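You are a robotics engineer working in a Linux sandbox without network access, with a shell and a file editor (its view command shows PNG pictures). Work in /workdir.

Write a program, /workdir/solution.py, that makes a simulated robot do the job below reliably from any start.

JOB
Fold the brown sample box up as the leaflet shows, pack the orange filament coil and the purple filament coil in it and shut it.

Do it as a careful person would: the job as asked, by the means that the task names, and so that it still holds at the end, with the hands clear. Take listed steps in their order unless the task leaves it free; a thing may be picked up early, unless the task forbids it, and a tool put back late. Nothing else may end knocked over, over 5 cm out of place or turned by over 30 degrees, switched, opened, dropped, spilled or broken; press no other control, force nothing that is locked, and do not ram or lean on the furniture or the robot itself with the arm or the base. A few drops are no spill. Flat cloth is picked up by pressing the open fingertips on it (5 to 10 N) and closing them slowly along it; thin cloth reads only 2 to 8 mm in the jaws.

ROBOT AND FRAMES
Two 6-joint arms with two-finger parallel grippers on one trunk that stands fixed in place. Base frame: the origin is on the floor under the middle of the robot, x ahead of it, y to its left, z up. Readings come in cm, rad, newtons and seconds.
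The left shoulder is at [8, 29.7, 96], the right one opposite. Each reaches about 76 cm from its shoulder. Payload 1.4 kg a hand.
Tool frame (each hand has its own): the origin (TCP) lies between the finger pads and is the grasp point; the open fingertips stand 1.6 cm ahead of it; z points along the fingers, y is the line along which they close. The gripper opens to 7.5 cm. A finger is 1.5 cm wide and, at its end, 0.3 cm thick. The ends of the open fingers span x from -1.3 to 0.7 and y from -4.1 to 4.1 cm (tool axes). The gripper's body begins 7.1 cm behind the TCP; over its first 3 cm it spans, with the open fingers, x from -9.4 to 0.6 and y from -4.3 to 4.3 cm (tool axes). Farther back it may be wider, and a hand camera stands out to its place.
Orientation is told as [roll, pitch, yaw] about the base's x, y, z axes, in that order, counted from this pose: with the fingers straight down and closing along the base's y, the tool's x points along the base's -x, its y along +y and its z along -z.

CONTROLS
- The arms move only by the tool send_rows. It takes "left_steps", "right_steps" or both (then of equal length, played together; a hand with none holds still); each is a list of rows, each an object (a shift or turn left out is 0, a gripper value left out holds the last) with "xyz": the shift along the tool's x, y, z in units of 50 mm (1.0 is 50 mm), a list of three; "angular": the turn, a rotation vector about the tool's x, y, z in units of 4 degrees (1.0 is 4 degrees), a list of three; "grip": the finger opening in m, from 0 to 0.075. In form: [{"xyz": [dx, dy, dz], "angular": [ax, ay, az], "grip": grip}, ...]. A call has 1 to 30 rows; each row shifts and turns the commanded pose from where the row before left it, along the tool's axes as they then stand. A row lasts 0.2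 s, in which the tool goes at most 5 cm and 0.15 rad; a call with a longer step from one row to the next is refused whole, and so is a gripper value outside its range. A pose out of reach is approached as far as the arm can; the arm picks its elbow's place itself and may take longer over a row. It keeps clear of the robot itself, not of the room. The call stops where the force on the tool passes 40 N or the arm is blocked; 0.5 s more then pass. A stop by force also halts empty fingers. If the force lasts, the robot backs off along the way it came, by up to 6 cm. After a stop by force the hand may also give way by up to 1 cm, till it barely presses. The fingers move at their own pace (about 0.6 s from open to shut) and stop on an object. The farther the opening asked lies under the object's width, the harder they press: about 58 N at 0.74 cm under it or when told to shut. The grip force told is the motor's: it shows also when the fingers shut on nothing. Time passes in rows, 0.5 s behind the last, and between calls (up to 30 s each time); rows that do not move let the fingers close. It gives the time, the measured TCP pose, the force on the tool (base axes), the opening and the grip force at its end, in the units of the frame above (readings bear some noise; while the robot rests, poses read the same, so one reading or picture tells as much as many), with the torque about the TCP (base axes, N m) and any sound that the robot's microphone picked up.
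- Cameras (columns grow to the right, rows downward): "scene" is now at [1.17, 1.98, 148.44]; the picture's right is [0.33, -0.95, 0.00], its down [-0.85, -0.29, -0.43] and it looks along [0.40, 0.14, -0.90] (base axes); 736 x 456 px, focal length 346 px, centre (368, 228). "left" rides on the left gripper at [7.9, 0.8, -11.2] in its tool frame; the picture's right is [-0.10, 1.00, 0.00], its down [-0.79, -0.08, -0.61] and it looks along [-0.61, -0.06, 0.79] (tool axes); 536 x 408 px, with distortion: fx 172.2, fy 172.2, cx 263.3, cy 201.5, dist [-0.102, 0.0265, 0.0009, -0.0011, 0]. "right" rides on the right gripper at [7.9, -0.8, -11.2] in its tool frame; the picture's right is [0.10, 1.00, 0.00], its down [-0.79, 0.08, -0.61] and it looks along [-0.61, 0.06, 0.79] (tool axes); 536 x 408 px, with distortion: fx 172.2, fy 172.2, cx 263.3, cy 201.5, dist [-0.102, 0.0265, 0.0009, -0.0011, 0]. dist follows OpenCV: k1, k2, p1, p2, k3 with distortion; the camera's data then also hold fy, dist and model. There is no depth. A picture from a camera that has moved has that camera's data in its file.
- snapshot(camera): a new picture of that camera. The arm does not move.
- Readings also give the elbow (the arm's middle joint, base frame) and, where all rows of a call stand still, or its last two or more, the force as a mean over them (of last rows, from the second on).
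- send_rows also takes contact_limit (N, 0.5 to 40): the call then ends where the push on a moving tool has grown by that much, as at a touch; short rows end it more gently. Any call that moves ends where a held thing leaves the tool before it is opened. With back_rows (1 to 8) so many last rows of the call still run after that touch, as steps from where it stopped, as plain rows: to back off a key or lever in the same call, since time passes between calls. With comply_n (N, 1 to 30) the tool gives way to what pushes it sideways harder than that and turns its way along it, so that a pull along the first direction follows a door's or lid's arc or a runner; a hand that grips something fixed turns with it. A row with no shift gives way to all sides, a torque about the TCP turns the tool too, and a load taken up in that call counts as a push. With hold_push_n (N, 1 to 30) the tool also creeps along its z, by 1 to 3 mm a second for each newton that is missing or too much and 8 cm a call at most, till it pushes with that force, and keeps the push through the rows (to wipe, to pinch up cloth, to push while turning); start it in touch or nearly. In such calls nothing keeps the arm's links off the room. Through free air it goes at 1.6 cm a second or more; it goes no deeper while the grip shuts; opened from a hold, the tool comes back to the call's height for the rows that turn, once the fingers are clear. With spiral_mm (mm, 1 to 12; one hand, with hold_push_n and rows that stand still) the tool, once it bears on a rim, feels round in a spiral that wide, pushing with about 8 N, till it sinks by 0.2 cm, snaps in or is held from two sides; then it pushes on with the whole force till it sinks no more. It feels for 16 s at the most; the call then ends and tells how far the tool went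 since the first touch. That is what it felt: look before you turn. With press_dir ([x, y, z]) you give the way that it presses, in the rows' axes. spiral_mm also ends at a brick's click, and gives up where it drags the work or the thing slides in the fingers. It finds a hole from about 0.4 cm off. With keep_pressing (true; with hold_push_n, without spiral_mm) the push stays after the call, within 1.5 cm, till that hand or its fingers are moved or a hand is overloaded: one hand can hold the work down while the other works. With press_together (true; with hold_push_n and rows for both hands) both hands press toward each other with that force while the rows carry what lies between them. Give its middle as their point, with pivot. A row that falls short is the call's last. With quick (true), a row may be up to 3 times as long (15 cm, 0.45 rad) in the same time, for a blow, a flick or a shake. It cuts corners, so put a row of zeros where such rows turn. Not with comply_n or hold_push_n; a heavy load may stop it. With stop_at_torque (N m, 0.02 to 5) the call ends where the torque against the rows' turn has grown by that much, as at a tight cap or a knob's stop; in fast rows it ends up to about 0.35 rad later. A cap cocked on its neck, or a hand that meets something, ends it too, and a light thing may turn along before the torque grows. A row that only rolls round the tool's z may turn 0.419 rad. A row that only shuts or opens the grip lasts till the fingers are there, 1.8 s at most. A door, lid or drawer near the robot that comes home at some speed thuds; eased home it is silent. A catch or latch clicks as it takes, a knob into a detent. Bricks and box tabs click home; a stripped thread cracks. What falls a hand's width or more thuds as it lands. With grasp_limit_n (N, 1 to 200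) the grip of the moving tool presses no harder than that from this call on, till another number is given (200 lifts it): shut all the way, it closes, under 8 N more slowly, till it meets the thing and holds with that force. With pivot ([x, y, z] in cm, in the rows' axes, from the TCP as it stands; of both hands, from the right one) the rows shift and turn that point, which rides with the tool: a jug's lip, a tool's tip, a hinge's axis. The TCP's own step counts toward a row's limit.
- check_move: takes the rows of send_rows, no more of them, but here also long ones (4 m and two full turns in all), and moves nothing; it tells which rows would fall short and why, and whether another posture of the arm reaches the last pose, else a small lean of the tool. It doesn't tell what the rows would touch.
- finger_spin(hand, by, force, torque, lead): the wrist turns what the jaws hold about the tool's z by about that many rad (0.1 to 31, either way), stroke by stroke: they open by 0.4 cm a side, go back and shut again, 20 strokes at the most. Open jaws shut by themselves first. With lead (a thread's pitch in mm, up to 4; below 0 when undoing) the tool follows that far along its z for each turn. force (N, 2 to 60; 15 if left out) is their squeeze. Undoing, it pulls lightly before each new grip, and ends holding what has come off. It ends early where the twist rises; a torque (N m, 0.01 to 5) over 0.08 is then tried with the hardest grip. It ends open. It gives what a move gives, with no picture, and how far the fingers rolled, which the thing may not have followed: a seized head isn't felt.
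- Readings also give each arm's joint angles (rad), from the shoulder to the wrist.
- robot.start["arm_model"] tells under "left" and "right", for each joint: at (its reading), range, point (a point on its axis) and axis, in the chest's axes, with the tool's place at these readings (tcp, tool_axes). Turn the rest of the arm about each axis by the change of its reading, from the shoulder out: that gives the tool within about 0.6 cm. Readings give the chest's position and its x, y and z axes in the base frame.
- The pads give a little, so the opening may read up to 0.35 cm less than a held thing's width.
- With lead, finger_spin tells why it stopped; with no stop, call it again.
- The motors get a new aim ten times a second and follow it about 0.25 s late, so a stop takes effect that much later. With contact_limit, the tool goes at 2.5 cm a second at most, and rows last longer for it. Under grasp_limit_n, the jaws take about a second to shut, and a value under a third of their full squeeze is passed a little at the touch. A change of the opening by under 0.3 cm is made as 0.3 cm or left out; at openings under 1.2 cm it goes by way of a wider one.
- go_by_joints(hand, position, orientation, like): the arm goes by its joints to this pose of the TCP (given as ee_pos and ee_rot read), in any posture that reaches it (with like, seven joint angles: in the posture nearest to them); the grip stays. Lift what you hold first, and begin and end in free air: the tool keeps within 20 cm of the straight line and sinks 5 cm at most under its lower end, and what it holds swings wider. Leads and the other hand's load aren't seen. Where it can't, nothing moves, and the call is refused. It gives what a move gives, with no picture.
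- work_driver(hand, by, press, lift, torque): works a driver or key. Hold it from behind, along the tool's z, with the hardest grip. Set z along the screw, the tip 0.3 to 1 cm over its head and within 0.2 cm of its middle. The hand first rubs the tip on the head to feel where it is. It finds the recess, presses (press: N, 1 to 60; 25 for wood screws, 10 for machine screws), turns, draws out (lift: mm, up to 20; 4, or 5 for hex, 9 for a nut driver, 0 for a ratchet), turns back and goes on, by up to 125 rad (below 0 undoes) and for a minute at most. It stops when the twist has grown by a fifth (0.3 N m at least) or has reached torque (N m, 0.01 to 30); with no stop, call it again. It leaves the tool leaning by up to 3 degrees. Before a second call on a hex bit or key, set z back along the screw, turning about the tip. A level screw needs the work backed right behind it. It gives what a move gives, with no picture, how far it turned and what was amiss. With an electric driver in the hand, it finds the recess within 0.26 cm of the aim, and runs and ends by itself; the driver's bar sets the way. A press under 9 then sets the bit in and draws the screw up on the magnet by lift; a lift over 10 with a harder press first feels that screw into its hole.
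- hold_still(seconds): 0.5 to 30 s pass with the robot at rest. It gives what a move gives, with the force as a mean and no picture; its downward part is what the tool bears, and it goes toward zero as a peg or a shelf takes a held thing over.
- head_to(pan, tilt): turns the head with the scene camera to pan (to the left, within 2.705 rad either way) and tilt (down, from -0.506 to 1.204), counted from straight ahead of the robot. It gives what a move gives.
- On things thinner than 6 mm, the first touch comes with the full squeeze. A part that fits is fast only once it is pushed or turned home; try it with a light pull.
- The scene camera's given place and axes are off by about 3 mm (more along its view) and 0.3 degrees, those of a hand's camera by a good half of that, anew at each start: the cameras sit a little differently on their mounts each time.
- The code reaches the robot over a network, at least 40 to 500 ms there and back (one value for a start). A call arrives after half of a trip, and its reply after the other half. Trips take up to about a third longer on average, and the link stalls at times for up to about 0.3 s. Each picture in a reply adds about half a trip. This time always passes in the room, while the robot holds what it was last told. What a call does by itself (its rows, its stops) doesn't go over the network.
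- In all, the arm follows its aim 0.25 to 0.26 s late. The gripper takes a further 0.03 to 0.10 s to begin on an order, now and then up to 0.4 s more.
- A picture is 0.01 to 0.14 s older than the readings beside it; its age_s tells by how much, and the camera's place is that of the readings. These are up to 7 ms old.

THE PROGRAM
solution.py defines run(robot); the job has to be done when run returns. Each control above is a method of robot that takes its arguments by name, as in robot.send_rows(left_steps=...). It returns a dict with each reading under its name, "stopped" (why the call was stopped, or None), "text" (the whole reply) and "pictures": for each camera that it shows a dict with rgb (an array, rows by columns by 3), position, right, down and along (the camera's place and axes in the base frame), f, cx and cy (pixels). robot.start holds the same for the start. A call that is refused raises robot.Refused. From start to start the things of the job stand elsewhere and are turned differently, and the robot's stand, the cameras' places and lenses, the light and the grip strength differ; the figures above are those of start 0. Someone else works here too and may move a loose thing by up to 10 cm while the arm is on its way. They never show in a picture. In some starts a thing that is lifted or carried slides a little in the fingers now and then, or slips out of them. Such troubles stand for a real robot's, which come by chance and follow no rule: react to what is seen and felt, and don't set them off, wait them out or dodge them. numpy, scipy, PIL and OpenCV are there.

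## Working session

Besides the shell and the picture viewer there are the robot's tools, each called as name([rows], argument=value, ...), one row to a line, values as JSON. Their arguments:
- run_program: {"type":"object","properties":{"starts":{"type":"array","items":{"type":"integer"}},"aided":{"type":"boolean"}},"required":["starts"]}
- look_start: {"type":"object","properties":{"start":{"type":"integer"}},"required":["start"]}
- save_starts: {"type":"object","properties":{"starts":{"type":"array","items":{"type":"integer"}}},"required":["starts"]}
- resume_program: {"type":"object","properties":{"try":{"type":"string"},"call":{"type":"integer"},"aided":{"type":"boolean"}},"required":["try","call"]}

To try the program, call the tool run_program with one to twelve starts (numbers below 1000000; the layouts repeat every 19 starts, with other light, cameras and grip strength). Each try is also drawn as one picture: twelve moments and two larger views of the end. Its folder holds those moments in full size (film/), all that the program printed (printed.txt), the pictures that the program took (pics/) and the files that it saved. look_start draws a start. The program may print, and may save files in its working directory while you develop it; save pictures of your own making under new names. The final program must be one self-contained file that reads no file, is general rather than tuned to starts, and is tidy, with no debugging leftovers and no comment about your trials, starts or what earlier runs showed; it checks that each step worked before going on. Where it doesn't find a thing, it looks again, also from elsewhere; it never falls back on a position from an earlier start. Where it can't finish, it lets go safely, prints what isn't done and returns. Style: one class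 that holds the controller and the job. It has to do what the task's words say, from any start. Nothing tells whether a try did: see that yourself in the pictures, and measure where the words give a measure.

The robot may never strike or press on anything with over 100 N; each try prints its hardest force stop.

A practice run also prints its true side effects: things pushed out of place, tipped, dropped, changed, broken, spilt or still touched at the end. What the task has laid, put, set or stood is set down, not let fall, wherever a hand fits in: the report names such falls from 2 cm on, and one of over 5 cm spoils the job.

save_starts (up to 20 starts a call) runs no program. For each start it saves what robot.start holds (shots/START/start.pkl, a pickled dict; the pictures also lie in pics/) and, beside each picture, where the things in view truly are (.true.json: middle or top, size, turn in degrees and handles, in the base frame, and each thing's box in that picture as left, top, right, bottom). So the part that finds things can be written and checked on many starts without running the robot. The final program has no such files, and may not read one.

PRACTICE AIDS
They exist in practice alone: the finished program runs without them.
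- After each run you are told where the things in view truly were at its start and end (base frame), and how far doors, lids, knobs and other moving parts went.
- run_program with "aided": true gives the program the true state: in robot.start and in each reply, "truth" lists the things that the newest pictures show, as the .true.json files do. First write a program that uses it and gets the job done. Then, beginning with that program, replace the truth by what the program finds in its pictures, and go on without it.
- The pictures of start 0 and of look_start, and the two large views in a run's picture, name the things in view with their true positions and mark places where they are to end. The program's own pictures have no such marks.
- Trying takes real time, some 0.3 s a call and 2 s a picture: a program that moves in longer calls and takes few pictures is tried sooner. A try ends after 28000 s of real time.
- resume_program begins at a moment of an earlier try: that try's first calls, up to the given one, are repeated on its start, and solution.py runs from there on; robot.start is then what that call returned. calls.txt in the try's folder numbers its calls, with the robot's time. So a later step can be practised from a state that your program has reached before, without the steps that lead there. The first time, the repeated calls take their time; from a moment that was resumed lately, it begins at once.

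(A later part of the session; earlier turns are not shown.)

```bash
cd /workdir && cat src/b_ctrl.py src/dev.py; cat tr.py
```

```text
class BoxPacker:
    def __init__(self, robot):
        self.robot = robot
        self.now = robot.start
        self.arms = {hand: arm_of(robot.start, hand) for hand in HANDS}
        self.state = np.zeros(SIZE)
        spread = np.zeros(SIZE)
        for hand in HANDS:
            spread[ERRORS[hand]] = [0.025, 0.025, 0.025, 0.05, 0.05, 0.05, 0.5, 0.5, 0.3, 0.12, 0.12, 0.12]
        spread[HEAD] = [0.25, 0.25, 0.35, 0.004, 0.004, 0.004]
        self.cov = np.diag(spread ** 2)
        self.sent = {hand: self.read_pose(hand) for hand in HANDS}
        self.aim = {hand: self.joints(hand) for hand in HANDS}
        self.lead = {hand: np.zeros(6) for hand in HANDS}
        self.grip = {hand: 7.5 for hand in HANDS}
        self.push = {hand: np.zeros(3) for hand in HANDS}
        self.bias = {hand: np.zeros(6) for hand in HANDS}
        self.unsure = {hand: True for hand in HANDS}

    # ---- arms ----

    def joints(self, hand):
        return np.array(self.now[hand + "_joint angles"])[JOINTS]

    def read_pose(self, hand):
        return (np.array(self.now[hand + "_ee_pos"], float),
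                Rotation.from_euler("xyz", self.now[hand + "_ee_rot"]).as_matrix() @ DOWN)

    def true_chain(self, hand, joints, state=None):
        """forward() for these readings, with the arm's estimated errors."""
        errors = (self.state if state is None else state)[ERRORS[hand]]
        tcp, tool, points, axes = forward(self.arms[hand], joints + errors[:6] + sag(self.arms[hand], joints))
        return tcp + errors[6:9], tool, points + errors[6:9], axes

    def pose(self, hand):
        return self.true_chain(hand, self.joints(hand))[:2]

    def aimed(self, hand):
        return self.true_chain(hand, self.aim[hand])[:2]

    def solve(self, hand, position, rotation, joints=None):
        """The readings at which the tool truly has this pose, and by how much it is missed."""
        arm, errors = self.arms[hand], self.state[ERRORS[hand]]
        joints = self.aim[hand] if joints is None else joints
        offset = errors[:6] + sag(arm, joints)
        low, high = arm.limits[:, 0] + 0.05, arm.limits[:, 1] - 0.05
        low[2] = 0.42
        joints, miss = inverse(arm, position - errors[6:9], rotation, joints + offset, low + offset, high + offset)
        return joints - offset, miss

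    def plan(self, hand, waypoints, usual):
        """The rows along straight lines through the waypoints."""
        (position, rotation), joints = self.aimed(hand), self.aim[hand]
        grip, push, rows = self.grip[hand], self.push[hand], []
        for goal in waypoints:
            twist = rotvec(goal.rotation @ rotation.T)
            goal_grip = grip if goal.grip is None else goal.grip
            step = goal.step or usual
            count = int(max(1, np.ceil(max(np.linalg.norm(goal.position - position) / step,
                                           np.linalg.norm(twist) / min(0.11, 0.07 * step),
                                           np.linalg.norm(goal.push - push) / 4, abs(goal_grip - grip) / 2.0))))
            count = 1 if step > 50 else count
            for part in np.arange(1, count + 1) / count:
                joints, miss = self.solve(hand, position + part * (goal.position - position),
                                          turn(part * twist) @ rotation, joints)
                rows.append(Row(joints, grip + part * (goal_grip - grip), push + part * (goal.push - push), goal.aside, miss))
            position, rotation, grip, push = goal.position, goal.rotation, goal_grip, goal.push
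        return rows

    def command(self, hand, row):
        """The pose to command for a row: the soft joints are led by their friction and by the wanted push."""
        arm = self.arms[hand]
        tcp, tool, points, axes = forward(arm, row.joints)
        slope = jacobian(tcp + tool @ [0, row.aside, TIP], points, axes)[:3]
        bias = row.push @ slope / JOINT_STIFFNESS
        bias *= MOST_LEAD / max(np.linalg.norm(slope @ bias), MOST_LEAD)
        self.lead[hand] = np.clip(self.lead[hand] + (row.joints + bias - self.aim[hand] - self.bias[hand]) / 0.008, -1, 1)
        self.aim[hand], self.bias[hand], self.grip[hand], self.push[hand] = row.joints, bias, row.grip, row.push
        joints = np.clip(row.joints + bias + self.lead[hand] * JOINT_FRICTION, *(arm.limits + [0.01, -0.01]).T)
        return forward(arm, joints)[:2]

    def subdivided(self, targets):
        """The commanded poses and grips, with more put between those that are too far apart for one row."""
        poses, dense = dict(self.sent), []
        for target in targets:
            moves = {hand: (position - poses[hand][0], rotvec(poses[hand][1].T @ rotation))
                     for hand, (position, rotation, _) in target.items()}
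            count = int(max(max(np.linalg.norm(shift) / 4.9, np.linalg.norm(twist) / 0.147)
                            for shift, twist in moves.values())) + 1
            dense += [{hand: (poses[hand][0] + part * shift, poses[hand][1] @ turn(part * twist), target[hand][2])
                       for hand, (shift, twist) in moves.items()} for part in np.arange(1, count + 1) / count]
            poses.update(dense[-1])
        return dense

    def send(self, targets, **options):
        """One call of send_rows."""
        rows = {hand + "_steps": [] for hand in targets[0]}
        for target in targets:
            for hand, (position, rotation, grip) in target.items():
                before, axes = self.sent[hand]
                rows[hand + "_steps"].append({"xyz": ((position - before) @ axes / 5).tolist(),
                                              "angular": (np.degrees(rotvec(axes.T @ rotation)) / 4).tolist(),
                                              "grip": float(np.clip(grip / 100, 0, 0.075))})
                self.sent[hand] = (position, rotation)
        self.now = self.robot.send_rows(**rows, **options)

    def play(self, plans, sliding=False, **options):
        """Send the planned rows; with sliding, card is meant to slide in the jaws, and that halts nothing."""
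        targets = [{hand: (*self.command(hand, rows[min(index, len(rows) - 1)]), self.grip[hand])
                    for hand, rows in plans.items()} for index in range(max(map(len, plans.values())))]
        while targets:
            targets = self.subdivided(targets)
            batch, targets = targets[:30], targets[30:]
            meant = {hand: (*self.sent[hand], self.grip[hand]) for hand in HANDS}
            self.send(batch, **options)
            stopped, short = self.now["stopped"], re.search(r"as far as the arm can: rows? (\d+)", self.now["text"])
            if stopped:
                self.sent = {hand: self.read_pose(hand) for hand in HANDS}
                self.unsure = {hand: True for hand in HANDS}
            elif short:
                self.sent.update({hand: batch[int(short[1]) - 1][hand][:2] for hand in plans})
                self.unsure.update({hand: True for hand in plans})
            if stopped and sliding and "left the tool" in stopped:
                row = int(re.search(r"stopped in row (\d+)", self.now["text"])[1])
                pressing = {hand: meant[hand] for hand in HANDS if self.push[hand].any()}
                targets = [{**pressing, **target} for target in batch[min(row, len(batch) - 1):] + targets]
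            elif stopped or short:
                for hand in HANDS if stopped else plans:
                    self.aim[hand] = self.joints(hand)
                    self.lead[hand], self.bias[hand], self.push[hand] = np.zeros(6), np.zeros(6), np.zeros(3)
                    self.grip[hand] = min(self.now[hand + "_finger_gap"], 7.5) if hand in plans else self.grip[hand]
                raise Halted(stopped or "out of reach")

    def anchor(self, hand):
        """In free air: command the present pose anew, so that the commanded pose is known again."""
        position, rotation = self.read_pose(hand)
        self.now = self.robot.go_by_joints(hand=hand, position=position.tolist(), orientation=self.now[hand + "_ee_rot"],
                                           like=self.now[hand + "_joint angles"])
        self.sent[hand], self.aim[hand], self.unsure[hand] = (position, rotation), self.joints(hand), False
        self.lead[hand], self.bias[hand], self.push[hand] = np.zeros(6), np.zeros(6), np.zeros(3)

    def move(self, step=2.5, left=None, right=None, **options):
        self.play({hand: self.plan(hand, points, step) for hand, points in zip(HANDS, (left, right)) if points}, **options)

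    def swing(self, **goals):
        """Go through free air by the joints."""
        plans, ends = {}, {}
        for hand, goal in goals.items():
            if self.unsure[hand]:
                self.anchor(hand)
            ends[hand] = self.solve(hand, goal.position, goal.rotation)
        count = int(max(np.abs(joints - self.aim[hand]).max() for hand, (joints, _) in ends.items()) / 0.08) + 2
        for hand, (joints, miss) in ends.items():
            grip = self.grip[hand] if goals[hand].grip is None else goals[hand].grip
            plans[hand] = [Row(self.aim[hand] + part * (joints - self.aim[hand]), grip, np.zeros(3), 0.0, miss)
                           for part in np.arange(1, count + 1) / count]
        self.play(plans)

    def back_off(self, hand, grip):
        """After a halt: open so wide and go up into free air."""
        for _ in range(3):
            position, rotation = self.aimed(hand)
            rise = np.array([0, 0, max(TABLE + 12 - position[2], 1.5)])
            with suppress(Halted):
                self.move(**{hand: [Waypoint(position + part * rise, rotation, grip, np.zeros(3), 0.0, 1.5)
                                    for part in (0.05, 0.1, 1)]})
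                break
        self.anchor(hand)

    # ---- the box frame ----

    def point(self, u, v, w):
        return yawed(self.state[2]) @ [u, v, w] + [self.state[0], self.state[1], TABLE]

    def local(self, point):
        return (point - self.point(0, 0, 0)) @ yawed(self.state[2])

    def at(self, tip, rotation, grip=None, aside=0.0, push=(0, 0, 0), step=None):
        """The waypoint that puts the fingertips (or a point aside of them along the tool's y) at a place on the box."""
        rotation = yawed(self.state[2]) @ rotation
        return Waypoint(self.point(*tip) - rotation @ [0, aside, TIP], rotation, grip, yawed(self.state[2]) @ push,
                        aside, step)

    @staticmethod
    def above(x, y, height, rotation, grip=None, step=None):
        """The waypoint that puts the fingertips so high over a place on the table."""
        return Waypoint([x, y, TABLE + height] - rotation[:, 2] * TIP, rotation, grip, np.zeros(3), 0.0, step)

    def tip(self, hand, aside=0.0):
        position, rotation = self.pose(hand)
        return self.local(position + rotation @ [0, aside, TIP])

    def fold(self, name):
        return self.state[FOLDS.start + NAMES.index(name)]

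    def expect(self, name, angle, spread):
        index = FOLDS.start + NAMES.index(name)
        self.cov[index, :] = self.cov[:, index] = 0
        self.state[index], self.cov[index, index] = angle, spread ** 2

    def loosen(self, shift, yaw):
        self.cov[BOX, BOX] += np.diag([shift, shift, yaw]) ** 2

    # ---- seeing ----

    def picture(self, name):
        return camera_of(self.robot.snapshot(camera=name)["pictures"][name])

    def corrected(self, name, camera, state):
        """The camera where it truly is by this state, and how its shift and turn depend on the state.

        Six more entries behind the state hold what the arm's errors do not explain in this one picture."""
        slope = np.hstack([np.zeros((6, SIZE)), np.eye(6)])
        position, axes = camera.position, camera.axes
        if name in HANDS:
            read_tcp, read_tool = forward(self.arms[name], self.joints(name))[:2]
            tcp, tool, points, joint_axes = self.true_chain(name, self.joints(name), state)
            position = tcp + tool @ ((position - read_tcp) @ read_tool + state[ERRORS[name]][9:])
            axes = tool @ read_tool.T @ axes
            slope[:, ERRORS[name]] = np.hstack([jacobian(position, points, joint_axes),
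                                                np.vstack([np.hstack([np.eye(3), tool]), np.zeros((3, 6))])])
        else:
            position, axes = position + state[HEAD][:3], turn(state[HEAD][3:]) @ axes
            slope[:, HEAD] = np.eye(6)
        moved = {"position": position + state[SIZE:SIZE + 3], "axes": turn(state[SIZE + 3:]) @ axes}
        return SimpleNamespace(**{**vars(camera), **moved}), slope

    def track(self, name, camera, slack=1):
        """Fit the box's edges to a picture and update the estimate; gives the share of edges that were found."""
        features = colour_features(camera.rgb)
        prior = np.r_[self.state, np.zeros(6)]
        cov = np.diag(np.r_[np.zeros(SIZE), np.repeat([0.12 * slack, 0.006 * slack] if name in HANDS else [0.02, 0.0003], 3) ** 2] + 1e-8)
        cov[:SIZE, :SIZE] += self.cov
        information = np.linalg.inv(cov)
        state = prior.copy()
        spreads = np.sqrt(np.diag(cov)[FOLDS])

        def look(reach, panels=None):
            view, slope = self.corrected(name, camera, state)
            edges = edge_profiles(view, features, state, reach, panels)
            if edges is not None:
                edges.slope = edges.by_camera @ slope
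                edges.slope[:, :FOLDS.stop] += edges.by_state
            return edges

        sure = ~(CARRIED & (spreads > 4)).any(1)
        edges = look(1, sure)
        if edges is not None:
            rigid = cov.copy()
            rigid[FOLDS, :] = rigid[:, FOLDS] = 0
            doubt = np.sqrt(np.percentile(np.einsum("ni,ij,nj->n", edges.slope, rigid, edges.slope), 75))
            if doubt > 2:
                state += self.best_guess(look(min(int(3 * doubt) + 3, 45), sure), rigid)
        for index in np.flatnonzero(spreads > 4):
            sure = ~(CARRIED & (spreads > 4) & (np.arange(len(NAMES)) > index)).any(1)
            angles = state[FOLDS.start + index] + np.arange(-9 * spreads[index], 4.01 * spreads[index], 2.5)
            scores = []
            for angle in angles[angles > -4]:
                state[FOLDS.start + index] = angle
                edges = look(2, CARRIED[:, index] & sure)
                found = 0 if edges is None else (np.minimum(edges.response.max(1), 0.7) - 0.3)[edges.response.any(1)].sum()
                scores.append(found - min(0.15 * ((angle - prior[FOLDS.start + index]) / spreads[index]) ** 2, 1.2))
            state[FOLDS.start + index] = angles[angles > -4][np.argmax(scores)]
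        for reach in (8, 5, 4, 3, 3):
            edges = look(reach)
            if edges is None:
                return 0.0
            response = np.maximum(edges.response - 0.12 - (reach > 5) * np.median(edges.response, 1, keepdims=True), 0)
            step = np.zeros(len(state))
            for width in reach / np.array([2, 2, 3]):
                expected = edges.slope @ step
                peak = (response * np.exp(-(edges.offsets - expected[:, None]) ** 2 / (2 * max(width, 1.5) ** 2))).argmax(1)
                near = response ** 4 * (np.abs(edges.offsets - edges.offsets[peak][:, None]) < 1.6)
                offset = near @ edges.offsets / (near.sum(1) + 1e-12)
                weight = np.minimum(response[np.arange(len(peak)), peak] / 0.2, 1)
                weight = weight / (1 + ((offset - expected) / max(width / 2, 0.7)) ** 2)
                total = edges.slope.T @ (edges.slope * weight[:, None]) / 4 + information
                step = np.linalg.solve(total, edges.slope.T @ (weight * offset) / 4 - information @ (state - prior))
            state += step
        counted = edges.response.any(1)
        self.found = dict(zip(NAMES, np.bincount(edges.panel, weight > 0.4, len(NAMES))))
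        self.fit = (self.corrected(name, camera, state)[0], state, edges, offset, weight)
        share = (weight > 0.4).sum() / (counted.sum() + 20)
        if share > 0.4:
            self.state, self.cov = state[:SIZE], np.linalg.inv(total)[:SIZE, :SIZE]
        return share

    @staticmethod
    def best_guess(edges, cov):
        """The step within a wide uncertainty that lays most edges on something like them."""
        random = np.random.default_rng(0)
        values, vectors = np.linalg.eigh(cov)
        root = vectors * np.sqrt(np.maximum(values, 0))
        _, strengths, directions = np.linalg.svd(edges.slope @ root, full_matrices=False)
        basis = root @ directions[:6].T
        slope = edges.slope @ basis
        strengths = np.maximum(strengths[:basis.shape[1]] / np.sqrt(len(slope)), 1e-3)
        response = np.maximum(np.minimum(edges.response, 0.7) - np.median(edges.response, 1, keepdims=True), 0)
        guesses = random.normal(size=(6000, basis.shape[1])) * 1.3
        for blur, keep in ((4, 150), (3, 60), (2, 20), (1, 5), (0.7, 1)):
            smooth = cv2.GaussianBlur(response, (0, 0), sigmaX=2 * blur, sigmaY=1e-3) * np.sqrt(blur + 1)
            index = np.rint((guesses @ slope.T - edges.offsets[0]) * 2).astype(int).clip(0, len(edges.offsets) - 1)
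            score = smooth[np.arange(len(slope)), index].sum(1) - 0.3 * (guesses ** 2).sum(1)
            best = guesses[np.argsort(-score)[:keep]]
            guesses = np.repeat(best, 3000 // keep, 0)
            guesses = np.vstack([best, guesses + random.normal(size=guesses.shape) * np.minimum(0.5 * blur / strengths, 0.5)])
        return basis @ best[0]

    def see(self, name):
        return self.track(name, self.picture(name))


# ================= development harness =================
import pickle, time, sys, os, traceback
np.set_printoptions(precision=2, suppress=True, linewidth=220)
TN={'front wall':'front','wall top':'top','inner wall':'inner','back wall':'back','lid':'lid','lid flap':'flap','left side':('side',-1),'right side':('side',1),'left lid wing':('wing',-1),'right lid wing':('wing',1),'left back ear':('ear',-1,1),'right back ear':('ear',1,1),'left front ear':('ear',-1,-1),'right front ear':('ear',1,-1)}
def short(n):
    if isinstance(n,str): return n
    return {'side':'S','wing':'W','ear':'E'}[n[0]]+'nf'[n[1]>0]+('FB'[n[2]>0] if len(n)>2 else '')
def vec(v,n=1): return '('+','.join('0' if abs(x)<.5*10.**-n else f'{x:.{n}f}' for x in v)+')'
def true_box(truth):
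    now={t['name']:t for t in truth}
    if 'brown sample box' not in now: return None
    b=now['brown sample box']; c=np.array(b['centre']); num=0
    for nm,p in(('lid',None),('front wall',(0,-8.15)),('back wall',(0,8.15)),('left side',(-7.65,0)),('right side',(7.65,0))):
        t=now.get('brown sample box '+nm)
        if t and p: d=np.array(t['pivot'])-c; num+=complex(d[0],d[1])*complex(p[0],-p[1])
    yaw=np.degrees(np.angle(num)) if abs(num)>100 else b['yaw']
    return np.array([c[0],c[1],yaw]),b['tilt'],c[2]
RESUME=None
START=int((re.findall(r'start(\d+)',os.getcwd()) or [0])[-1])
class Spy:
    def __init__(s,robot,dev): s._r=robot; s._d=dev; s.start=robot.start; s.Refused=robot.Refused
    def __getattr__(s,name):
        def call(**kw):
            d=s._d
            if name=='snapshot': d.mark()
            r=getattr(s._r,name)(**kw); d.got(name,kw,r); return r
        return call
class Dev(BoxPacker):
    verbose=True; use_truth=False
    def __init__(s,robot):
        s.log=[]; s.T={}; s.tb=None; s.n=0; s.out=open('trace.txt','w',buffering=1); s.fits=[]; s.seen_now=set()
        spy=Spy(robot,s)
        if RESUME:
            log=pickle.load(open(f'/workdir/runs/{RESUME[0]}/log.pkl','rb')); spy.start={**log[0]['reply'],**robot.start}; spy.start['chest position']=log[0]['reply']['chest position']
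        BoxPacker.__init__(s,spy); s.got('start',{},spy.start); s.n=0
        if RESUME: s.restore(log,RESUME[1]); s.p('RESUMED',RESUME,'ee diff',[vec(np.subtract(robot.start[h+'_ee_pos'],s.now[h+'_ee_pos']),2) for h in HANDS if h+'_ee_pos' in robot.start]); s.got('start',{},robot.start)
    def mark(s): pass
    def got(s,name,kw,r):
        if name not in('snapshot','check_move','start'): s.n+=1
        elif name=='snapshot': s.n+=1
        s.log.append(dict(call=name,n=s.n,kw=kw,reply=r,state=s.state.copy(),cov=s.cov.copy(),aim=dict(s.aim),sent=dict(s.sent),lead=dict(s.lead),grip=dict(s.grip),push=dict(s.push),bias=dict(s.bias),extra={k:pickle.loads(pickle.dumps(getattr(s,k))) for k in getattr(s,'KEEP',()) if hasattr(s,k)}))
        if 'truth' in r:
            s.seen_now=set()
            for t in r['truth']:
                k=TN.get(t['name'][17:],t['name']); s.T[k]=t; s.seen_now.add(k)
            s.tb=true_box(r['truth']) or s.tb
        for l in r.get('text','').split('\n'):
            if l and not l.startswith(('left_','right_','left joints','right joints','clock','chest','head','taken','stops so far')): s.p('   TEXT',l.replace('out of reach, approached as far as the arm can','OOR').replace('the commanded pose is now the measured one','CMD=MEAS')[:260])
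    def p(s,*a): print(*a,file=s.out)
    def truth_text(s):
        if s.tb is None: return ''
        return ' '.join(f"{short(k)}={s.T[k]['now']:.0f}{'' if k in s.seen_now else '?'}" for k in NAMES if k in s.T and abs(s.T[k]['now'])>2.5)+f" | box{vec(s.tb[0])}"+(f" tilt{s.tb[1]}" if s.tb[1] else '')
    def play(s,plans,**kw):
        miss=max(r.miss for rows in plans.values() for r in rows)
        try: BoxPacker.play(s,plans,**kw); ok=None
        except Halted as e: ok=e
        t=f"#{s.n} t={s.now['clock']:.0f} "
        for h in plans:
            p,R=s.aimed(h); F=np.array(s.now[h+'_contact_force'])@yawed(s.state[2]); a=plans[h][-1].aside; q=s.local(p+R@[0,a,TIP])
            t+=f"{h[0].upper()}{vec(q)} d{vec(s.tip(h,a)-q)} F{vec(F,0)} g{s.now[h+'_finger_gap']:.1f} "
        s.p(t+(f'MISS {miss:.1f} ' if miss>.3 else '')+s.truth_text())
        if ok: raise ok
    def track(s,name,cam,*a,**k):
        t0=time.process_time(); before=s.state.copy(); s.fit=None; sh=BoxPacker.track(s,name,cam,*a,**k)
        s.p(f"#{s.n} see {name} share {sh:.2f} ({time.process_time()-t0:.1f}s) est",' '.join(f"{short(k)}={a:.0f}" for k,a in zip(NAMES,s.state[FOLDS]) if abs(a)>1.5),vec(s.state[:3]),'TRUE',s.truth_text())
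        if s.fit is not None: cv2.imwrite(f'fit_{s.n:03d}_{name}.jpg',draw_fit(s.fit),[1,92])
        return sh
    def take_truth(s,folds=True):
        s.state[BOX]=s.tb[0]; s.cov[BOX,:]=0; s.cov[:,BOX]=0; s.cov[BOX,BOX]=np.diag([.05,.05,.3])**2
        for k in NAMES:
            if folds and k in s.seen_now: s.expect(k,s.T[k]['now'],.5)
    def look(s,*a,**k):
        r=BoxPacker.look(s,*a,**k)
        if s.use_truth: s.take_truth()
        return r
    def tips(s,tag,hand='left'):
        g=s.now[hand+'_finger_gap']; sh=0; s.p('     ',tag,vec(s.tip(hand,-g/2)-sh),vec(s.tip(hand,g/2)-sh),'grip',s.now[hand+'_grip_force'],'T',vec(np.array(s.now[hand+'_wrist_torque'])@yawed(s.state[2]),2))
    def probe(s,tag,hand='left'):
        """true tool pose by one picture, estimate untouched"""
        keep=s.state.copy(),s.cov.copy(); s.loosen(.5,1); s.cov[ERRORS[hand],:]=0; s.cov[:,ERRORS[hand]]=0
        cam=s.picture(hand); model=s.corrected(hand,cam,np.r_[s.state,np.zeros(6)])[0]; p,R=s.pose(hand)
        sh=BoxPacker.track(s,hand,cam,8); c=s.fit[0]; D=c.axes@model.axes.T; R2=D@R; p2=c.position+D@(p-model.position)
        st=s.state; s.state=s.fit[1][:SIZE]; g=s.now[hand+'_finger_gap']
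        tips=[s.local(p2+R2@[0,a*g/2,TIP]) for a in(-1,1)]; Y=yawed(s.state[2])
        s.state,s.cov=keep
        s.p(f"      probe {tag} sh {sh:.2f} rot-model{vec(np.degrees(rotvec(D))@Y)} rot-aim{vec(np.degrees(rotvec(R2@s.aimed(hand)[1].T))@Y)} tips{vec(tips[0],2)}{vec(tips[1],2)} grip {s.now[hand+'_grip_force']} T{vec(np.array(s.now[hand+'_wrist_torque'])@Y,2)}")
    def restore(s,log,n):
        i=max(i for i,e in enumerate(log) if e['n']==n); e=log[min(i+1,len(log)-1)]
        s.arms=log[0]['arms']; s.state,s.cov=e['state'],e['cov']; e=log[i]; s.aim,s.sent,s.lead,s.grip,s.push,s.bias=e['aim'],e['sent'],e['lead'],e['grip'],e['push'],e['bias']
        for k,v in e['extra'].items(): setattr(s,k,v)
        for e in log[:i+1]:
            if 'clock' in e['reply']: s.now=e['reply']
            for t in e['reply'].get('truth',[]): s.T[TN.get(t['name'][17:],t['name'])]=t
        s.unsure={h:False for h in HANDS}; s.n=n; s.log=[dict(e,reply={**e['reply'],'pictures':{}}) for e in log[:i+1]]; s.tb=true_box(list(s.T.values()))
    def save(s):
        s.log[0]['arms']=s.arms; pickle.dump(s.log,open('log.pkl','wb'))
def draw_fit(fit,sc=1.5):
    cam,state,e,off,w=fit
    im=cv2.resize(cam.rgb[...,::-1],None,fx=sc,fy=sc,interpolation=cv2.INTER_CUBIC)
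    for p,n,o,k in zip(e.pixel,e.normal,off,w):
        cv2.circle(im,tuple(((p+.5)*sc).astype(int).tolist()),1,(0,255,0) if k>.4 else (0,0,255),-1)
    return im
def run(robot):
    d=Dev(robot)
    try: experiment(d)
    except Exception: d.p(traceback.format_exc()); print('EXCEPTION')
    finally: d.save()
import sys,re,glob
# tr.py run from_call to_call [-s: keep see lines in full] ; prints only truth values that changed
run=sys.argv[1]; a=int(sys.argv[2]) if len(sys.argv)>2 else 0; b=int(sys.argv[3]) if len(sys.argv)>3 else 9999
flags=sys.argv[4] if len(sys.argv)>4 else ''
d=[p for p in sorted(glob.glob(f'/workdir/runs/{run}*')) if p.endswith(run)] or sorted(glob.glob(f'/workdir/runs/{run}*'))
last={}; box=None; n=0
for l in open(d[0]+'/trace.txt'):
    l=l.rstrip(); m=re.match(r'#(\d+)',l)
    if m: n=int(m[1])
    def vals(t): return {k:int(v) for k,v,q in re.findall(r'([A-Za-z]+)=(-?\d+)(\??)',t) if k!='t'}
    if '| box' in l:
        head,bx=l.split('| box'); 
        if 'TRUE' in head: head,tt=head.split('TRUE')
        else:
            mm=re.search(r' (?!t=)[A-Za-z]+=-?\d',head); tt=head[mm.start():] if mm else ''; head=head[:mm.start()] if mm else head
        tv=vals(tt); ch=' '.join(f'{k}={tv.get(k,0)}' for k in {**last,**tv} if abs(tv.get(k,0)-last.get(k,0))>2)
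        for k in {**last,**tv}:
            if abs(tv.get(k,0)-last.get(k,0))>2: last[k]=tv.get(k,0)
        p=[float(x) for x in re.findall(r'-?[\d.]+',bx)[:3]]; bt=''
        if box is None or max(abs(p[0]-box[0]),abs(p[1]-box[1]),abs(p[2]-box[2])/4)>.35 or 'tilt' in bx: box=p; bt=' box'+bx
        if ' see ' in head:
            ev=vals(head); e=[float(x) for x in re.findall(r'-?[\d.]+',head[head.rindex('('):])]
            sh=re.search(r'see (\w+) share ([\d.]+)',head)
            bad=' '.join(f'{k}:{ev.get(k,0)}/{tv.get(k,0)}' for k in {**ev,**tv} if abs(ev.get(k,0)-tv.get(k,0))>4)
            l=f'#{n} see {sh[1][0]} {sh[2]} err({e[0]-p[0]:.1f},{e[1]-p[1]:.1f},{e[2]-p[2]:.1f}) {bad} {ch}{bt}'
            if 's' in flags and not bad: continue
        else: l=re.sub(r' t=\d+','',head).rstrip()+' '+ch+bt
    elif l.startswith('      ') and 't' in flags: continue
    if a<=n<=b: print(l.strip()[:200])
```

```bash
cd /workdir && for s in 31 13 18 16; do echo == $s; grep -n -E "^(SIDES|EARS|LIFTED|PINCHED|CLICKED|LOCKED)" runs/050_start$s/trace.txt | tr '\n' ' '; echo; tail -2 runs/050_start$s/trace.txt | cut -c1-200; done
```

```text
== 31
101:SIDES 103 138:EARS 139 151:LIFTED 150 170:PINCHED 161 181:CLICKED False 184:LOCKED 173 
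#173 t=396 L(0,7.8,10.0) d(-0.1,-0.1,0) F(1,0,-2) g6.5 R(0,-7.8,9.0) d(-0.8,-0.4,-0.8) F(-1,-1,-3) g3.0 front=52 top=33 inner=73 Sn=84 EnF=83 EnB=80 Sf=80 EfF=80 EfB=81 | box(39.0,8.6,4.4)
LOCKED 173
== 13
106:SIDES 108 143:EARS 144 156:LIFTED 155 175:PINCHED 166 
<run_path>.Halted: stopped in row 5 (right hand): the arm was blocked (hand on something outside); the commanded pose is now the measured one

== 18
99:SIDES 100 136:EARS 136 149:LIFTED 147 168:PINCHED 158 
<run_path>.Halted: out of reach

== 16

<run_path>.Halted: out of reach
```

```bash
cd /workdir && python3 tr.py 050_start31 148 200 s; echo; python3 tr.py 050_start13 153 200 ts;  echo; python3 tr.py 050_start18 147 200 ts
```

```text
#148 R(0,-17.3,2.6) d(0.2,0,-0.1) F(1,-1,2) g0.2
#149 R(0,-7.7,10.0) d(0.4,1.0,0) F(-5,-9,-1) g0.2 inner=18 Sn=79 EnF=90 Sf=77 EfF=90 front=90
lifted (0.4,-6.8,10.0) (0.4,-6.6,10.0) grip 51.0 T (-0.02,0.26,0.22)
#150 R(0,-14.0,12.6) d(0,-0.2,-0.1) F(-1,2,-2) g4.5 inner=37 EnF=78 EfF=78 front=42
LIFTED 150
#151 R(0,-18.1,5.8) d(-0.3,-0.2,-0.4) F(1,-1,2) g6.2
#152 see r 0.63 err(0.0,0.0,-0.1) Sn:84/79
#153 R(0,-7.1,6.8) d(0.2,0,0.5) F(-5,-5,3) g6.2 inner=40 EnF=89 EfF=89 front=89
#154 R(0,-6.5,5.9) d(0.2,-0.2,0.1) F(-1,-2,-1) g6.5 top=5 inner=59
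f (0.1,-8.7,3.4) (0.2,-4.7,8.6) grip 0.5 T (0.19,0.05,-0.01)
#155 R(0,-6.2,4.7) d(0.1,-0.1,0.1) F(-3,-3,5) g6.0 inner=80
f (0.1,-8.6,2.8) (0.1,-4.2,6.9) grip 1.1 T (0.29,0.02,0.01)
#156 R(0,-6.3,3.7) d(0.1,0,0.9) F(-3,-5,10) g5.2 inner=88
f (0.1,-8.3,3.0) (0.2,-4.3,6.2) grip 6.3 T (0.32,0.12,0.03)
#157 R(0,-6.4,3.3) d(0.1,0,1.3) F(-5,-6,12) g4.4 inner=94
f (0.1,-8.3,3.4) (0.1,-4.6,5.8) grip 9.1 T (0.36,0.09,-0.04)
#158 R(0,-6.7,2.9) d(0.1,0.2,1.8) F(-4,-6,12) g3.7 inner=101 Sf=80
f (0.1,-8.2,3.9) (0.1,-4.9,5.6) grip 14.4 T (0.28,0.13,-0.08)
#159 R(0,-7.2,2.5) d(0.2,0.3,2.5) F(-5,-5,17) g2.6 top=8 inner=108
f (0.2,-8.1,4.7) (0.2,-5.7,5.5) grip 17.8 T (0.03,0.16,-0.02)
#160 R(0,-7.8,2.3) d(0.3,0.8,2.6) F(-4,-5,16) g2.1 top=16 inner=115 Sn=83 Sf=83
f (0.3,-8.1,4.8) (0.3,-5.9,4.9) grip 45.2 T (0.28,0.19,0.09)
#161 R(0,-7.8,2.3) d(0.3,0.8,2.5) F(-5,-5,18) g2.1 top=19
PINCHED 161
#162 L(0,7.9,10.0) d(-0.5,0.4,-0.2) F(5,-1,0) g7.5 top=36 inner=124 Sn=87 Sf=87
#163 see l 0.43 err(0.0,0.0,0.1) front:42/90 inner:37/124 Sn:79/87 EnF:78/90 Sf:77/87 EfF:79/90 top:0/36
#164 L(0,7.8,5.7) d(0.1,0.3,0.4) F(-1,0,13) g7.5 top=50
#165 L(0,7.7,5.6) d(0.3,0.4,0.4) F(-5,2,17) g6.9 top=56 inner=121
#166 L(0,7.7,5.6) d(0.5,0.4,0.3) F(-2,2,21) g6.5 top=60
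#167 L(0,7.7,5.6) d(0.6,0.4,0.2) F(-5,2,24) g6.0
#168 R(0,-7.8,1.8) d(0,0,-0.9) F(1,2,14) g0.9
#169 R(0,-7.5,1.8) d(-0.2,0.3,-0.4) F(-5,-5,0) g1.6 top=54 inner=117 Sf=92 box(39.2,9.4,4.9) tilt1
#170 R(0,-7.8,1.2) d(-0.1,0,-0.6) F(2,2,17) g0.9 top=59 inner=120
#171 R(0,-8.0,0.9) d(-0.3,0.3,-0.7) F(-3,-5,15) g1.0
CLICKED False
#172 R(0,-7.8,2.0) d(0.1,0.1,-1.0) F(7,6,-3) g3.0 top=55 inner=112
#173 L(0,7.8,10.0) d(-0.1,-0.1,0) F(1,0,-2) g6.5 R(0,-7.8,9.0) d(-0.8,-0.4,-0.8) F(-1,-1,-3) g3.0 top=33 inner=73 Sn=84 EnF=83 EnB=80 Sf=80 EfF=80 front=52 box(39.0,8.6,4.4)
LOCKED 173

#153 R(0,-17.3,2.6) d(-0.2,0,-0.3) F(-2,-2,3) g0.2
#154 R(-0.1,-7.9,9.9) d(0.1,0.9,0.3) F(-4,-9,-1) g0.2 MISS 0.9 inner=18 Sn=77 EnF=89 Sf=75 EfF=89 front=87
#155 R(0,-14.0,12.6) d(0.1,0.2,-0.1) F(-1,1,-3) g4.5 inner=36 EnF=78 EfF=75 front=41
LIFTED 155
#156 R(0,-18.1,5.8) d(-0.1,-0.1,-0.2) F(1,-1,3) g6.2
#157 see r 0.65 err(0.0,0.0,0.1) Sf:80/74
#158 R(0,-7.1,6.8) d(0,0.1,0.6) F(-5,-5,4) g6.2 EnF=89 EfF=89 front=87
#159 R(0,-6.5,5.9) d(0,0,0.1) F(0,0,-2) g6.5 top=6 inner=59
#160 R(0,-6.2,4.7) d(0,0.1,0.8) F(-3,-2,6) g6.2 inner=64 EnF=96 EfF=98 front=92
#161 R(0,-6.3,3.7) d(-0.1,0.2,1.7) F(-5,-6,11) g5.2 inner=69
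#162 R(0,-6.4,3.3) d(0,0.2,2.1) F(-6,-6,13) g4.4 inner=74
#163 R(0,-6.7,2.9) d(0,0.4,2.6) F(-4,-7,16) g3.6 inner=79 EfF=101
#164 R(0,-7.2,2.5) d(0.1,0.5,3.4) F(-6,-7,17) g2.5 inner=84 Sf=78
#165 R(0,-7.8,2.3) d(0.2,0.8,3.9) F(-6,-6,19) g1.3 top=9 inner=81 EnF=100
#166 R(0,-7.8,2.3) d(0.3,0.9,4.0) F(-2,-3,22) g0.8
PINCHED 166
#167 L(0,7.9,10.0) d(-0.7,0.2,-0.5) F(6,-1,-1) g7.5
#168 see l 0.55 err(0.0,0.0,-0.4) front:41/92 inner:37/80 EnF:78/101 EfF:75/102 top:0/11
#169 L(0,7.8,5.7) d(0.2,0.1,0.5) F(1,1,13) g7.5
#170 L(0,7.7,5.6) d(0.2,0.3,0.4) F(1,2,16) g6.9 top=12 Sn=81 Sf=81
#171 L(0,7.7,5.6) d(0,0.5,0.1) F(0,2,19) g6.4 EnB=79 EfB=78
#172 L(0,7.7,5.6) d(-0.1,1.8,-0.5) F(2,5,17) g5.9 inner=84 Sn=91 EnF=90 EnB=62 Sf=92 EfF=90 EfB=59
#173 R(0,-7.8,1.8) d(-0.1,0.5,3.6) F(2,0,30) g0.8
#174 R(0,-7.5,1.8) d(0.3,0.7,4.6) F(-7,-7,12) g1.6 top=9
TEXT stopped in row 5 (right hand): the arm was blocked (hand on something outside); CMD=MEAS
#175 R(0.4,-7.4,6.7) d(0,0,0) F(-2,-1,6) g0.1 top=17 inner=69
Traceback (most recent call last):
File "solution.py", line 1086, in run
try: experiment(d)
File "solution.py", line 1153, in experiment
if not clicked(d): f()
File "solution.py", line 1152, in <lambda>
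for f in (lambda:pinch(d,1.8,8,(0,-15)),lambda:s.move(right=[s.straddle((-8.3,1.8),(-6.7,1.8),None,(0,-5),.3)],sliding=True,grasp_limit_n=200),lambda:pinch(d,1.2,12,(0,-15)),lambda:pinch(d,0.8,8,(0,-1
File "solution.py", line 1108, in pinch
s.move(right=[s.straddle(o,(-7.32,w),0,push,step)]*n,sliding=True,grasp_limit_n=N)
~~~~~~^^^^^^^^^^^^^^^^^^^^^^^^^^^^^^^^^^^^^^^^^^^^^^^^^^^^^^^^^^^^^^^^^^^^^^^^^^^^
File "solution.py", line 456, in move
self.play({hand: self.plan(hand, points, step) for hand, points in zip(HANDS, (left, right)) if points}, **options)
~~~~~~~~~^^^^^^^^^^^^^^^^^^^^^^^^^^^^^^^^^^^^^^^^^^^^^^^^^^^^^^^^^^^^^^^^^^^^^^^^^^^^^^^^^^^^^^^^^^^^^^^^^^^^^^^^^^
File "solution.py", line 1043, in play
if ok: raise ok
File "solution.py", line 1036, in play
try: BoxPacker.play(s,plans,**kw); ok=None
File "solution.py", line 445, in play
raise Halted(stopped or "out of reach")
<run_path>.Halted: stopped in row 5 (right hand): the arm was blocked (hand on something outside); the commanded pose is now the measured one


#147 R(0,-14.0,12.6) d(0.1,0.2,0.1) F(-1,1,-1) g4.5 inner=36 EnF=78 EfF=76 front=43
LIFTED 147
#148 R(0,-18.1,5.8) d(-0.5,0,-0.4) F(0,1,2) g6.2
#149 see r 0.61 err(0.0,0.0,-0.1) Sf:80/75
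#150 R(0,-7.1,6.8) d(0.1,0.1,0.8) F(-3,-5,4) g6.2 EnF=90 EfF=91 front=90
#151 R(0,-6.5,5.9) d(0.1,-0.1,0.3) F(-0,-3,-1) g6.5 top=4 inner=56
#152 R(0,-6.2,4.7) d(0.1,-0.1,0.9) F(-3,-7,7) g6.2 inner=66 EfF=96
#153 R(0,-6.3,3.7) d(0.1,0,1.6) F(-3,-9,14) g5.3 inner=77
#154 R(0,-6.4,3.3) d(0.1,0,2.0) F(-3,-8,17) g4.6 inner=86
#155 R(0,-6.7,2.9) d(0.1,0.2,2.6) F(-4,-8,18) g3.7 inner=91 Sf=79
#156 R(0,-7.2,2.5) d(0.2,0.2,3.2) F(-4,-9,20) g2.7 inner=99
#157 R(0,-7.8,2.3) d(0.3,0.9,3.3) F(-3,-9,17) g2.3 inner=108 Sn=81 Sf=82 EfF=90
#158 R(0,-7.8,2.3) d(0.3,0.9,3.3) F(-3,-7,19) g2.3 top=9
PINCHED 158
TEXT left hand OOR: row 16 (row 16: the arm would meet the other arm; short by 0.3 cm and 0.105 rad)
#159 L(0,5.2,9.8) d(0,0,0) F(-6,1,0) g3.0 top=14 inner=114
Traceback (most recent call last):
File "solution.py", line 1086, in run
try: experiment(d)
File "solution.py", line 1151, in experiment
seat(d)
~~~~^^^
File "solution.py", line 1111, in seat
s.move(left=[s.on_floor('left',1,2.5,CARD),s.on_floor('left',1,4,10),ears(s,7.9,10,7.5)])
~~~~~~^^^^^^^^^^^^^^^^^^^^^^^^^^^^^^^^^^^^^^^^^^^^^^^^^^^^^^^^^^^^^^^^^^^^^^^^^^^^^^^^^^^
File "solution.py", line 456, in move
self.play({hand: self.plan(hand, points, step) for hand, points in zip(HANDS, (left, right)) if points}, **options)
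~~~~~~~~~^^^^^^^^^^^^^^^^^^^^^^^^^^^^^^^^^^^^^^^^^^^^^^^^^^^^^^^^^^^^^^^^^^^^^^^^^^^^^^^^^^^^^^^^^^^^^^^^^^^^^^^^^^
File "solution.py", line 1043, in play
if ok: raise ok
File "solution.py", line 1036, in play
try: BoxPacker.play(s,plans,**kw); ok=None
File "solution.py", line 445, in play
raise Halted(stopped or "out of reach")
<run_path>.Halted: out of reach
```

```bash
cd /workdir && awk '/def crease_top/,/# ---- the back wall/' c_job_049.py | cut -c1-220; cat exp_039.py; ls runs | tr '\n' ' '
```

```text
    def crease_top(self, squeeze=30, most=55):
        """Pry up the narrow top of the front wall: one fingertip holds the wall down, the other drags the top up."""
        up = polar(5.7, self.fold("inner"))[1]

        def anchored(behind, roll, gap, press=0.0, step=99, height=CARD, grip=None):
            return self.jaws("inner", (-0.6 - behind, height), roll, gap, grip, press, step, True)

        self.move(left=[anchored(1.6, 0, 7.5, step=2.5, height=up + 1.5), anchored(1.6, 0, 7.5, step=1), anchored(1.6, 0, 7.5, 15, 1)]
                  + [anchored(1.6, np.interp(gap, [3, 5.5, 7.5], [0, 10, 0]), gap, 15) for gap in steps(7.5, 2.8, 0.5)], sliding=True)
        self.move(left=[anchored(1.6, 0, 2.2, 18, grip=0)] * 4
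                  + [anchored(np.interp(roll, [5, 25], [1.6, 0.2]), roll, np.interp(roll, [5, 25], [2.1, 0.6]), 18, grip=0)
                     for roll in steps(0, most, 4)], sliding=True, grasp_limit_n=squeeze)
        self.tips('rolled')
        self.now = self.robot.hold_still(seconds=2)
        self.move(left=[anchored(0.2, 30, 0.6, 10, 1, grip=0), anchored(0.5, 5, 3, step=1.5, height=1), anchored(1, 0, 5, step=2.5, height=8)],
                  sliding=True, grasp_limit_n=200)
        self.expect("top", 35, 4)
        self.review("inner", 42, 8, 1)

    def deepen_top(self):
        """Clamp the top together with the inner wall, right down at its crease, and lay both over."""
        def across(middle, roll, gap, press=0.0, step=99, height=CARD, grip=None):
            return self.jaws("inner", (middle - 0.6 - gap / 2, height), roll, gap, grip, press, step, True)

        self.move(left=[across(0.7, 0, 4, step=2.5, height=8), across(0.5, 0, 4, step=1.5, height=1.5),
                        across(0.3, 0, 4, step=0.7), across(0.3, 0, 4, 12, 1)]
                  + [across(0.3, 0, gap, 12) for gap in (3, 2, 1.2)] + [across(0.3, 0, 0.8, 12, grip=0)] * 5, sliding=True)
        self.move(left=[across(np.interp(roll, [0, 30], [0.3, 0.1]), roll, np.interp(roll, [0, 30], [0.8, 0.5]), 16, grip=0)
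                        for roll in steps(0, 58, 3)], sliding=True)
        self.now = self.robot.hold_still(seconds=2)
        self.move(left=[across(0.1, 30, 0.5, 8, 1, grip=0), across(0.3, 5, 4, step=1.5, height=1),
                        across(0.5, 0, 5, step=2.5, height=8)], sliding=True)
        self.expect("top", 62, 4)
        self.review("inner", 36, 8, 1)

    def on_inner(self, front, roll, radius, grip, lift=0.0, step=None):
        """The jaws across the inner wall, which stands on the front wall's end and leans by roll towards the lid."""
        out, up = polar(5.81, front) + polar(0.68, front + self.fold("top")) + polar(radius, 90 + roll)
        return self.at((-1, -8.15 - out, CARD / 2 + up), lean(0, -90, roll) @ about([0, 1, 0], -12), grip,
                       0.0, (0, 0, lift), step)

    def lift_front(self):
        """Lift the front wall by the inner wall, so that it stays up a little."""
        start = self.fold("top") + self.fold("inner") - 90
        self.move(right=[self.on_inner(0, start, 7.5, 4.5), self.on_inner(0, start, 3.6, 4.5, step=1.2),
                         self.on_inner(0, start, 3.6, 0.3), self.on_inner(0, start, 3.6, 0)])
        self.tips('clamped','right')
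        self.move(right=[self.on_inner(a, np.interp(a, [0, 56], [start, 18]), 3.6, 0, 3, 99) for a in steps(0, 56, 4)])
        self.now = self.robot.hold_still(seconds=1.5)
        self.move(right=[self.on_inner(a, np.interp(a, [28, 56], [3, 16]), 3.6, 0, 0, 99) for a in steps(56, 28, 6)]
                  + [self.on_inner(27, 3, 3.6, 4.5), self.on_inner(27, 3, 8, 4.5)])

    def straddle(self, outer, span, grip=None, push=(0, 0), step=None):
        """One fingertip outside the front wall at (v, w), the other so far from it towards the lid and up."""
        gap = np.hypot(*span)
        rotation = lean(0, 90, np.degrees(np.arctan2(span[1], span[0]))) @ about([0, 1, 0], -10)
        return self.at((0, *outer), rotation, gap if grip is None else grip, -gap / 2, (0, *push), step)._replace(aside=0.0)

    def on_front(self, angle, radius, span, force):
        outer = [-8.15, CARD / 2] + polar(radius, 180 - angle) + polar(CARD / 2, 270 - angle)
        return self.straddle(outer, span, None, polar(force, 90 - angle), 0.6)

    def lock_front(self):
        shut = polar(CARD, 55)
        self.swing(right=self.straddle((-20, 9), shut))
        self.move(right=[self.straddle((-17, 1.3), shut), self.straddle((-12.6, 1.5), shut, step=0.8)]
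                  + [self.on_front(angle, 3.9, shut, force) for angle, force in ((35, 2), (55, 3), (72, 4), (88, 4))])
        self.now = self.robot.hold_still(seconds=1)
        self.move(right=[self.straddle((-13.5, 3.2), shut), self.straddle((-13.5, 3.2), polar(7.5, 58))])
        self.move(right=[self.on_front(angle, 4.4, polar(7.5, roll), force) for angle, roll, force in ((50, 55, 1), (70, 52, 3), (90, 45, 4))])
        for outer, inner, push in ((4.5, 7.3, (4, 0)), (4.4, 6, (2, -6)), (4, 5, (1, -9)), (3.6, 4, (0, -9)), (2.6, 2.6, (0, -9))):
            self.move(right=[self.straddle((-8.3, outer), (3.1, inner - outer), None, push, 0.4)], sliding=True)
        self.move(right=[self.straddle((-8.3, 1), (gap, 0), None, (0, -8), 0.4) for gap in (2.6, 2.2, 1.8, 1.4, 1)], sliding=True)
        self.move(right=[self.straddle((-8.3, 1), (1, 0), 0, (0, -8))] * 3, sliding=True, grasp_limit_n=12)
        self.now = self.robot.hold_still(seconds=1)
        self.p(self.now['right_finger_gap'], self.now['right_grip_force'], self.truth_text())
        self.move(right=[self.straddle((-9.3, 1.5), (3, 0))], grasp_limit_n=200)
        self.move(right=[self.straddle((-9.3, 9), (3, 0))])

    # ---- the back wall and the lid ----
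RESUME=('033_start31',148)
def experiment(d):
    s=d; U=0
    def straddle(outer, span, grip=None, push=(0, 0), step=None, pitch=-10):
        gap = np.hypot(*span)
        point = s.at((U, *outer), lean(0, 90, np.degrees(np.arctan2(span[1], span[0])))@about([0,1,0],pitch),
                        gap if grip is None else grip, -gap / 2, (0, *push), step)
        return point._replace(aside=0.0)
    def two(outer,inner,push): return straddle(outer,np.subtract(inner,outer),None,push,0.4)
    def ears(v,w,gap,press=0,step=None): return s.at((0,v,w),lean(-90,-90,22),gap,0,(0,-0.05*press,-press),step)
    def wall(a,r=4.4): return np.array([-8.15,.15])+polar(r,180-a)+polar(.15,270-a)
    s.move(right=[straddle((-17, 1.3), polar(0.3, 55))])
    s.move(right=[straddle(outer, polar(gap, 55), None, (push, 0), 0.8) for outer, gap, push in (((-12.6, 1.5), 0.3, 1), ((-11.5, 2.5), 0.3, 2), ((-10.0, 3.4), 0.3, 2), ((-8.6, 3.6), 0.3, 4))])
    s.now=s.robot.hold_still(seconds=1)
    s.move(right=[straddle((-13.5, 3), polar(0.3, 55)),straddle((-13.5, 3), polar(7.5, 55))])
    s.leave_floor('left')
    s.swing(left=ears(8.3,10,7.5)); s.see('left')
    s.move(left=[ears(8.3,7.2,7.5),ears(8.3,6.2,7.5,0,.5),ears(8.2,6.2,7.5,6,.5)])
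    s.move(left=[ears(7.7,6.0,6.8,10,.2),ears(7.3,5.7,6.3,14,.2)],sliding=True)
    s.move(left=[ears(7.2,5.6,6.2,18,.2)],sliding=True); s.p(s.truth_text())
    for a,roll,push in ((50,55,1),(70,52,3),(90,45,4)):
        s.move(right=[straddle(wall(a), polar(7.5, roll), None, polar(push,90-a), 0.6)]); s.tips('w','right')
    if s.T['back']['now']>15: return
    for o,i,push in (((-8.3,4.5),(-5.2,7.3),(4,0)),((-8.3,4.4),(-5.2,6.0),(2,-6)),((-8.3,4.0),(-5.2,5.0),(1,-10)),((-8.3,3.6),(-5.2,4.0),(0,-12)),
                     ((-8.3,3.0),(-5.2,3.0),(0,-12)),((-8.3,2.5),(-5.6,2.5),(0,-14)),((-8.3,2.1),(-6.2,2.1),(0,-14)),((-8.3,1.7),(-6.8,1.7),(0,-14)),((-8.3,1.4),(-7.3,1.4),(0,-14))):
        s.move(right=[two(o,i,push)], sliding=True); s.tips('f','right')
    s.move(right=[straddle((-8.35, 1.2), (1, 0), 0, (0, -18))]*3, sliding=True, grasp_limit_n=12)
    s.now=s.robot.hold_still(seconds=1); s.p(s.truth_text())
    s.move(right=[straddle((-9.0, 2.3), (3, 0))], grasp_limit_n=200)
    s.move(right=[straddle((-9.0, 9), (3, 0))])
    s.move(left=[ears(7,5.7,5.8),ears(7,10,5.8)])
002_start0 003_start2 004_start12 004_start2 005_start3 006_start10 007_start18 008_start18 009_start18 010_start18 011_start12 011_start16 011_start18 012_start113 012_start18 012_start37 012_start56 012_start75 012_start94 013_start94 014_start18 014_start37 015_start12 015_start18 015_start37 016_start12 016_start37 017_start12 017_start16 017_start18 017_start37 018_start18 019_start18 020_start12 020_start18 021_start12 022_start12 022_start31 022_start50 022_start69 023_start16 023_start35 023_start54 023_start73 024_start16 024_start35 024_start54 025_start16 025_start35 025_start54 026_start16 026_start35 026_start54 027_start12 027_start16 027_start31 027_start35 027_start54 027_start73 028_start12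 028_start16 028_start31 028_start35 028_start54 028_start73 029_start12 029_start16 029_start35 030_start12 031_start12 032_start12 033_start12 033_start31 033_start50 034_start12 034_start31 034_start50 035_start31 036_start31 037_start31 038_start31 039_start31 040_start12 040_start13 040_start16 040_start2 040_start31 041_start13 041_start16 041_start31 042_start13 042_start16 042_start31 043_start13 043_start16 043_start31 044_start13 044_start16 044_start31 045_start31 046_start31 047_start12 047_start16 047_start18 047_start31 048_start18 049_start12 049_start16 049_start18 049_start31 050_start13 050_start16 050_start18 050_start31 
```

```bash
cd /workdir && ls runs/024_start16 | head -20; for r in runs/*/; do f=$r/solution.py; [ -f $f ] && echo "$r $(grep -h -o -E "[\"'](inner|top)[\"']: ?(Crease)?\(\(?[-0-9., ]+\)?[-0-9., ]*" $f | grep -v '^.top.: (.front' | tr '\n' ' ')"; done | awk '{k=$0; sub(/^[^ ]+ /,"",k); if(k!=p) print; p=k}'; for r in runs/0[0-3]*/; do m=$(grep -o -E " top=[0-9]+" $r/trace.txt 2>/dev/null | sed 's/ top=//' | sort -n | tail -1); echo -n "$(basename $r):$m "; done
```

```text
calls.txt
film
film.png
fit_005_left.jpg
fit_007_left.jpg
fit_010_left.jpg
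fit_015_left.jpg
fit_019_left.jpg
fit_025_left.jpg
fit_030_left.jpg
fit_035_left.jpg
fit_039_left.jpg
fit_044_left.jpg
fit_048_left.jpg
fit_052_left.jpg
fit_057_left.jpg
fit_062_left.jpg
fit_067_left.jpg
fit_071_left.jpg
fit_075_left.jpg
runs/014_start18/ "inner": Crease((-2, -14.55), -90, 5.7, 0, 35 
runs/015_start12/ "inner": Crease((-2, -14.55), -90, 5.7, 0, 45 
runs/020_start12/ "top": Crease((-2, -13.75), -90, 6.5, 0, 45 
runs/022_start12/ "inner": Crease((-2, -14.55), -90, 5.7, 0, 45 
002_start0: 003_start2: 004_start12: 004_start2: 005_start3: 006_start10: 007_start18: 008_start18: 009_start18: 010_start18: 011_start12:4 011_start16: 011_start18: 012_start113: 012_start18: 012_start37: 012_start56: 012_start75: 012_start94: 013_start94: 014_start18:52 014_start37:48 015_start12:46 015_start18:47 015_start37:47 016_start12: 016_start37: 017_start12: 017_start16: 017_start18: 017_start37: 018_start18:48 019_start18:4 020_start12:79 020_start18:75 021_start12:4 022_start12:8 022_start31:14 022_start50:8 022_start69:30 023_start16:13 023_start35:14 023_start54:15 023_start73:8 024_start16:26 024_start35:57 024_start54:57 025_start16:15 025_start35:89 025_start54:25 026_start16:44 026_start35:46 026_start54:48 027_start12:10 027_start16:47 027_start31:4 027_start35:49 027_start54:46 027_start73:48 028_start12:62 028_start16:40 028_start31:58 028_start35:57 028_start54:51 028_start73:40 029_start12:73 029_start16:74 029_start35:75 030_start12:69 031_start12:68 032_start12:116 033_start12:106 033_start31:112 033_start50:70 034_start12: 034_start31: 034_start50: 035_start31:51 036_start31:52 037_start31:64 038_start31:94 039_start31:80 
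```

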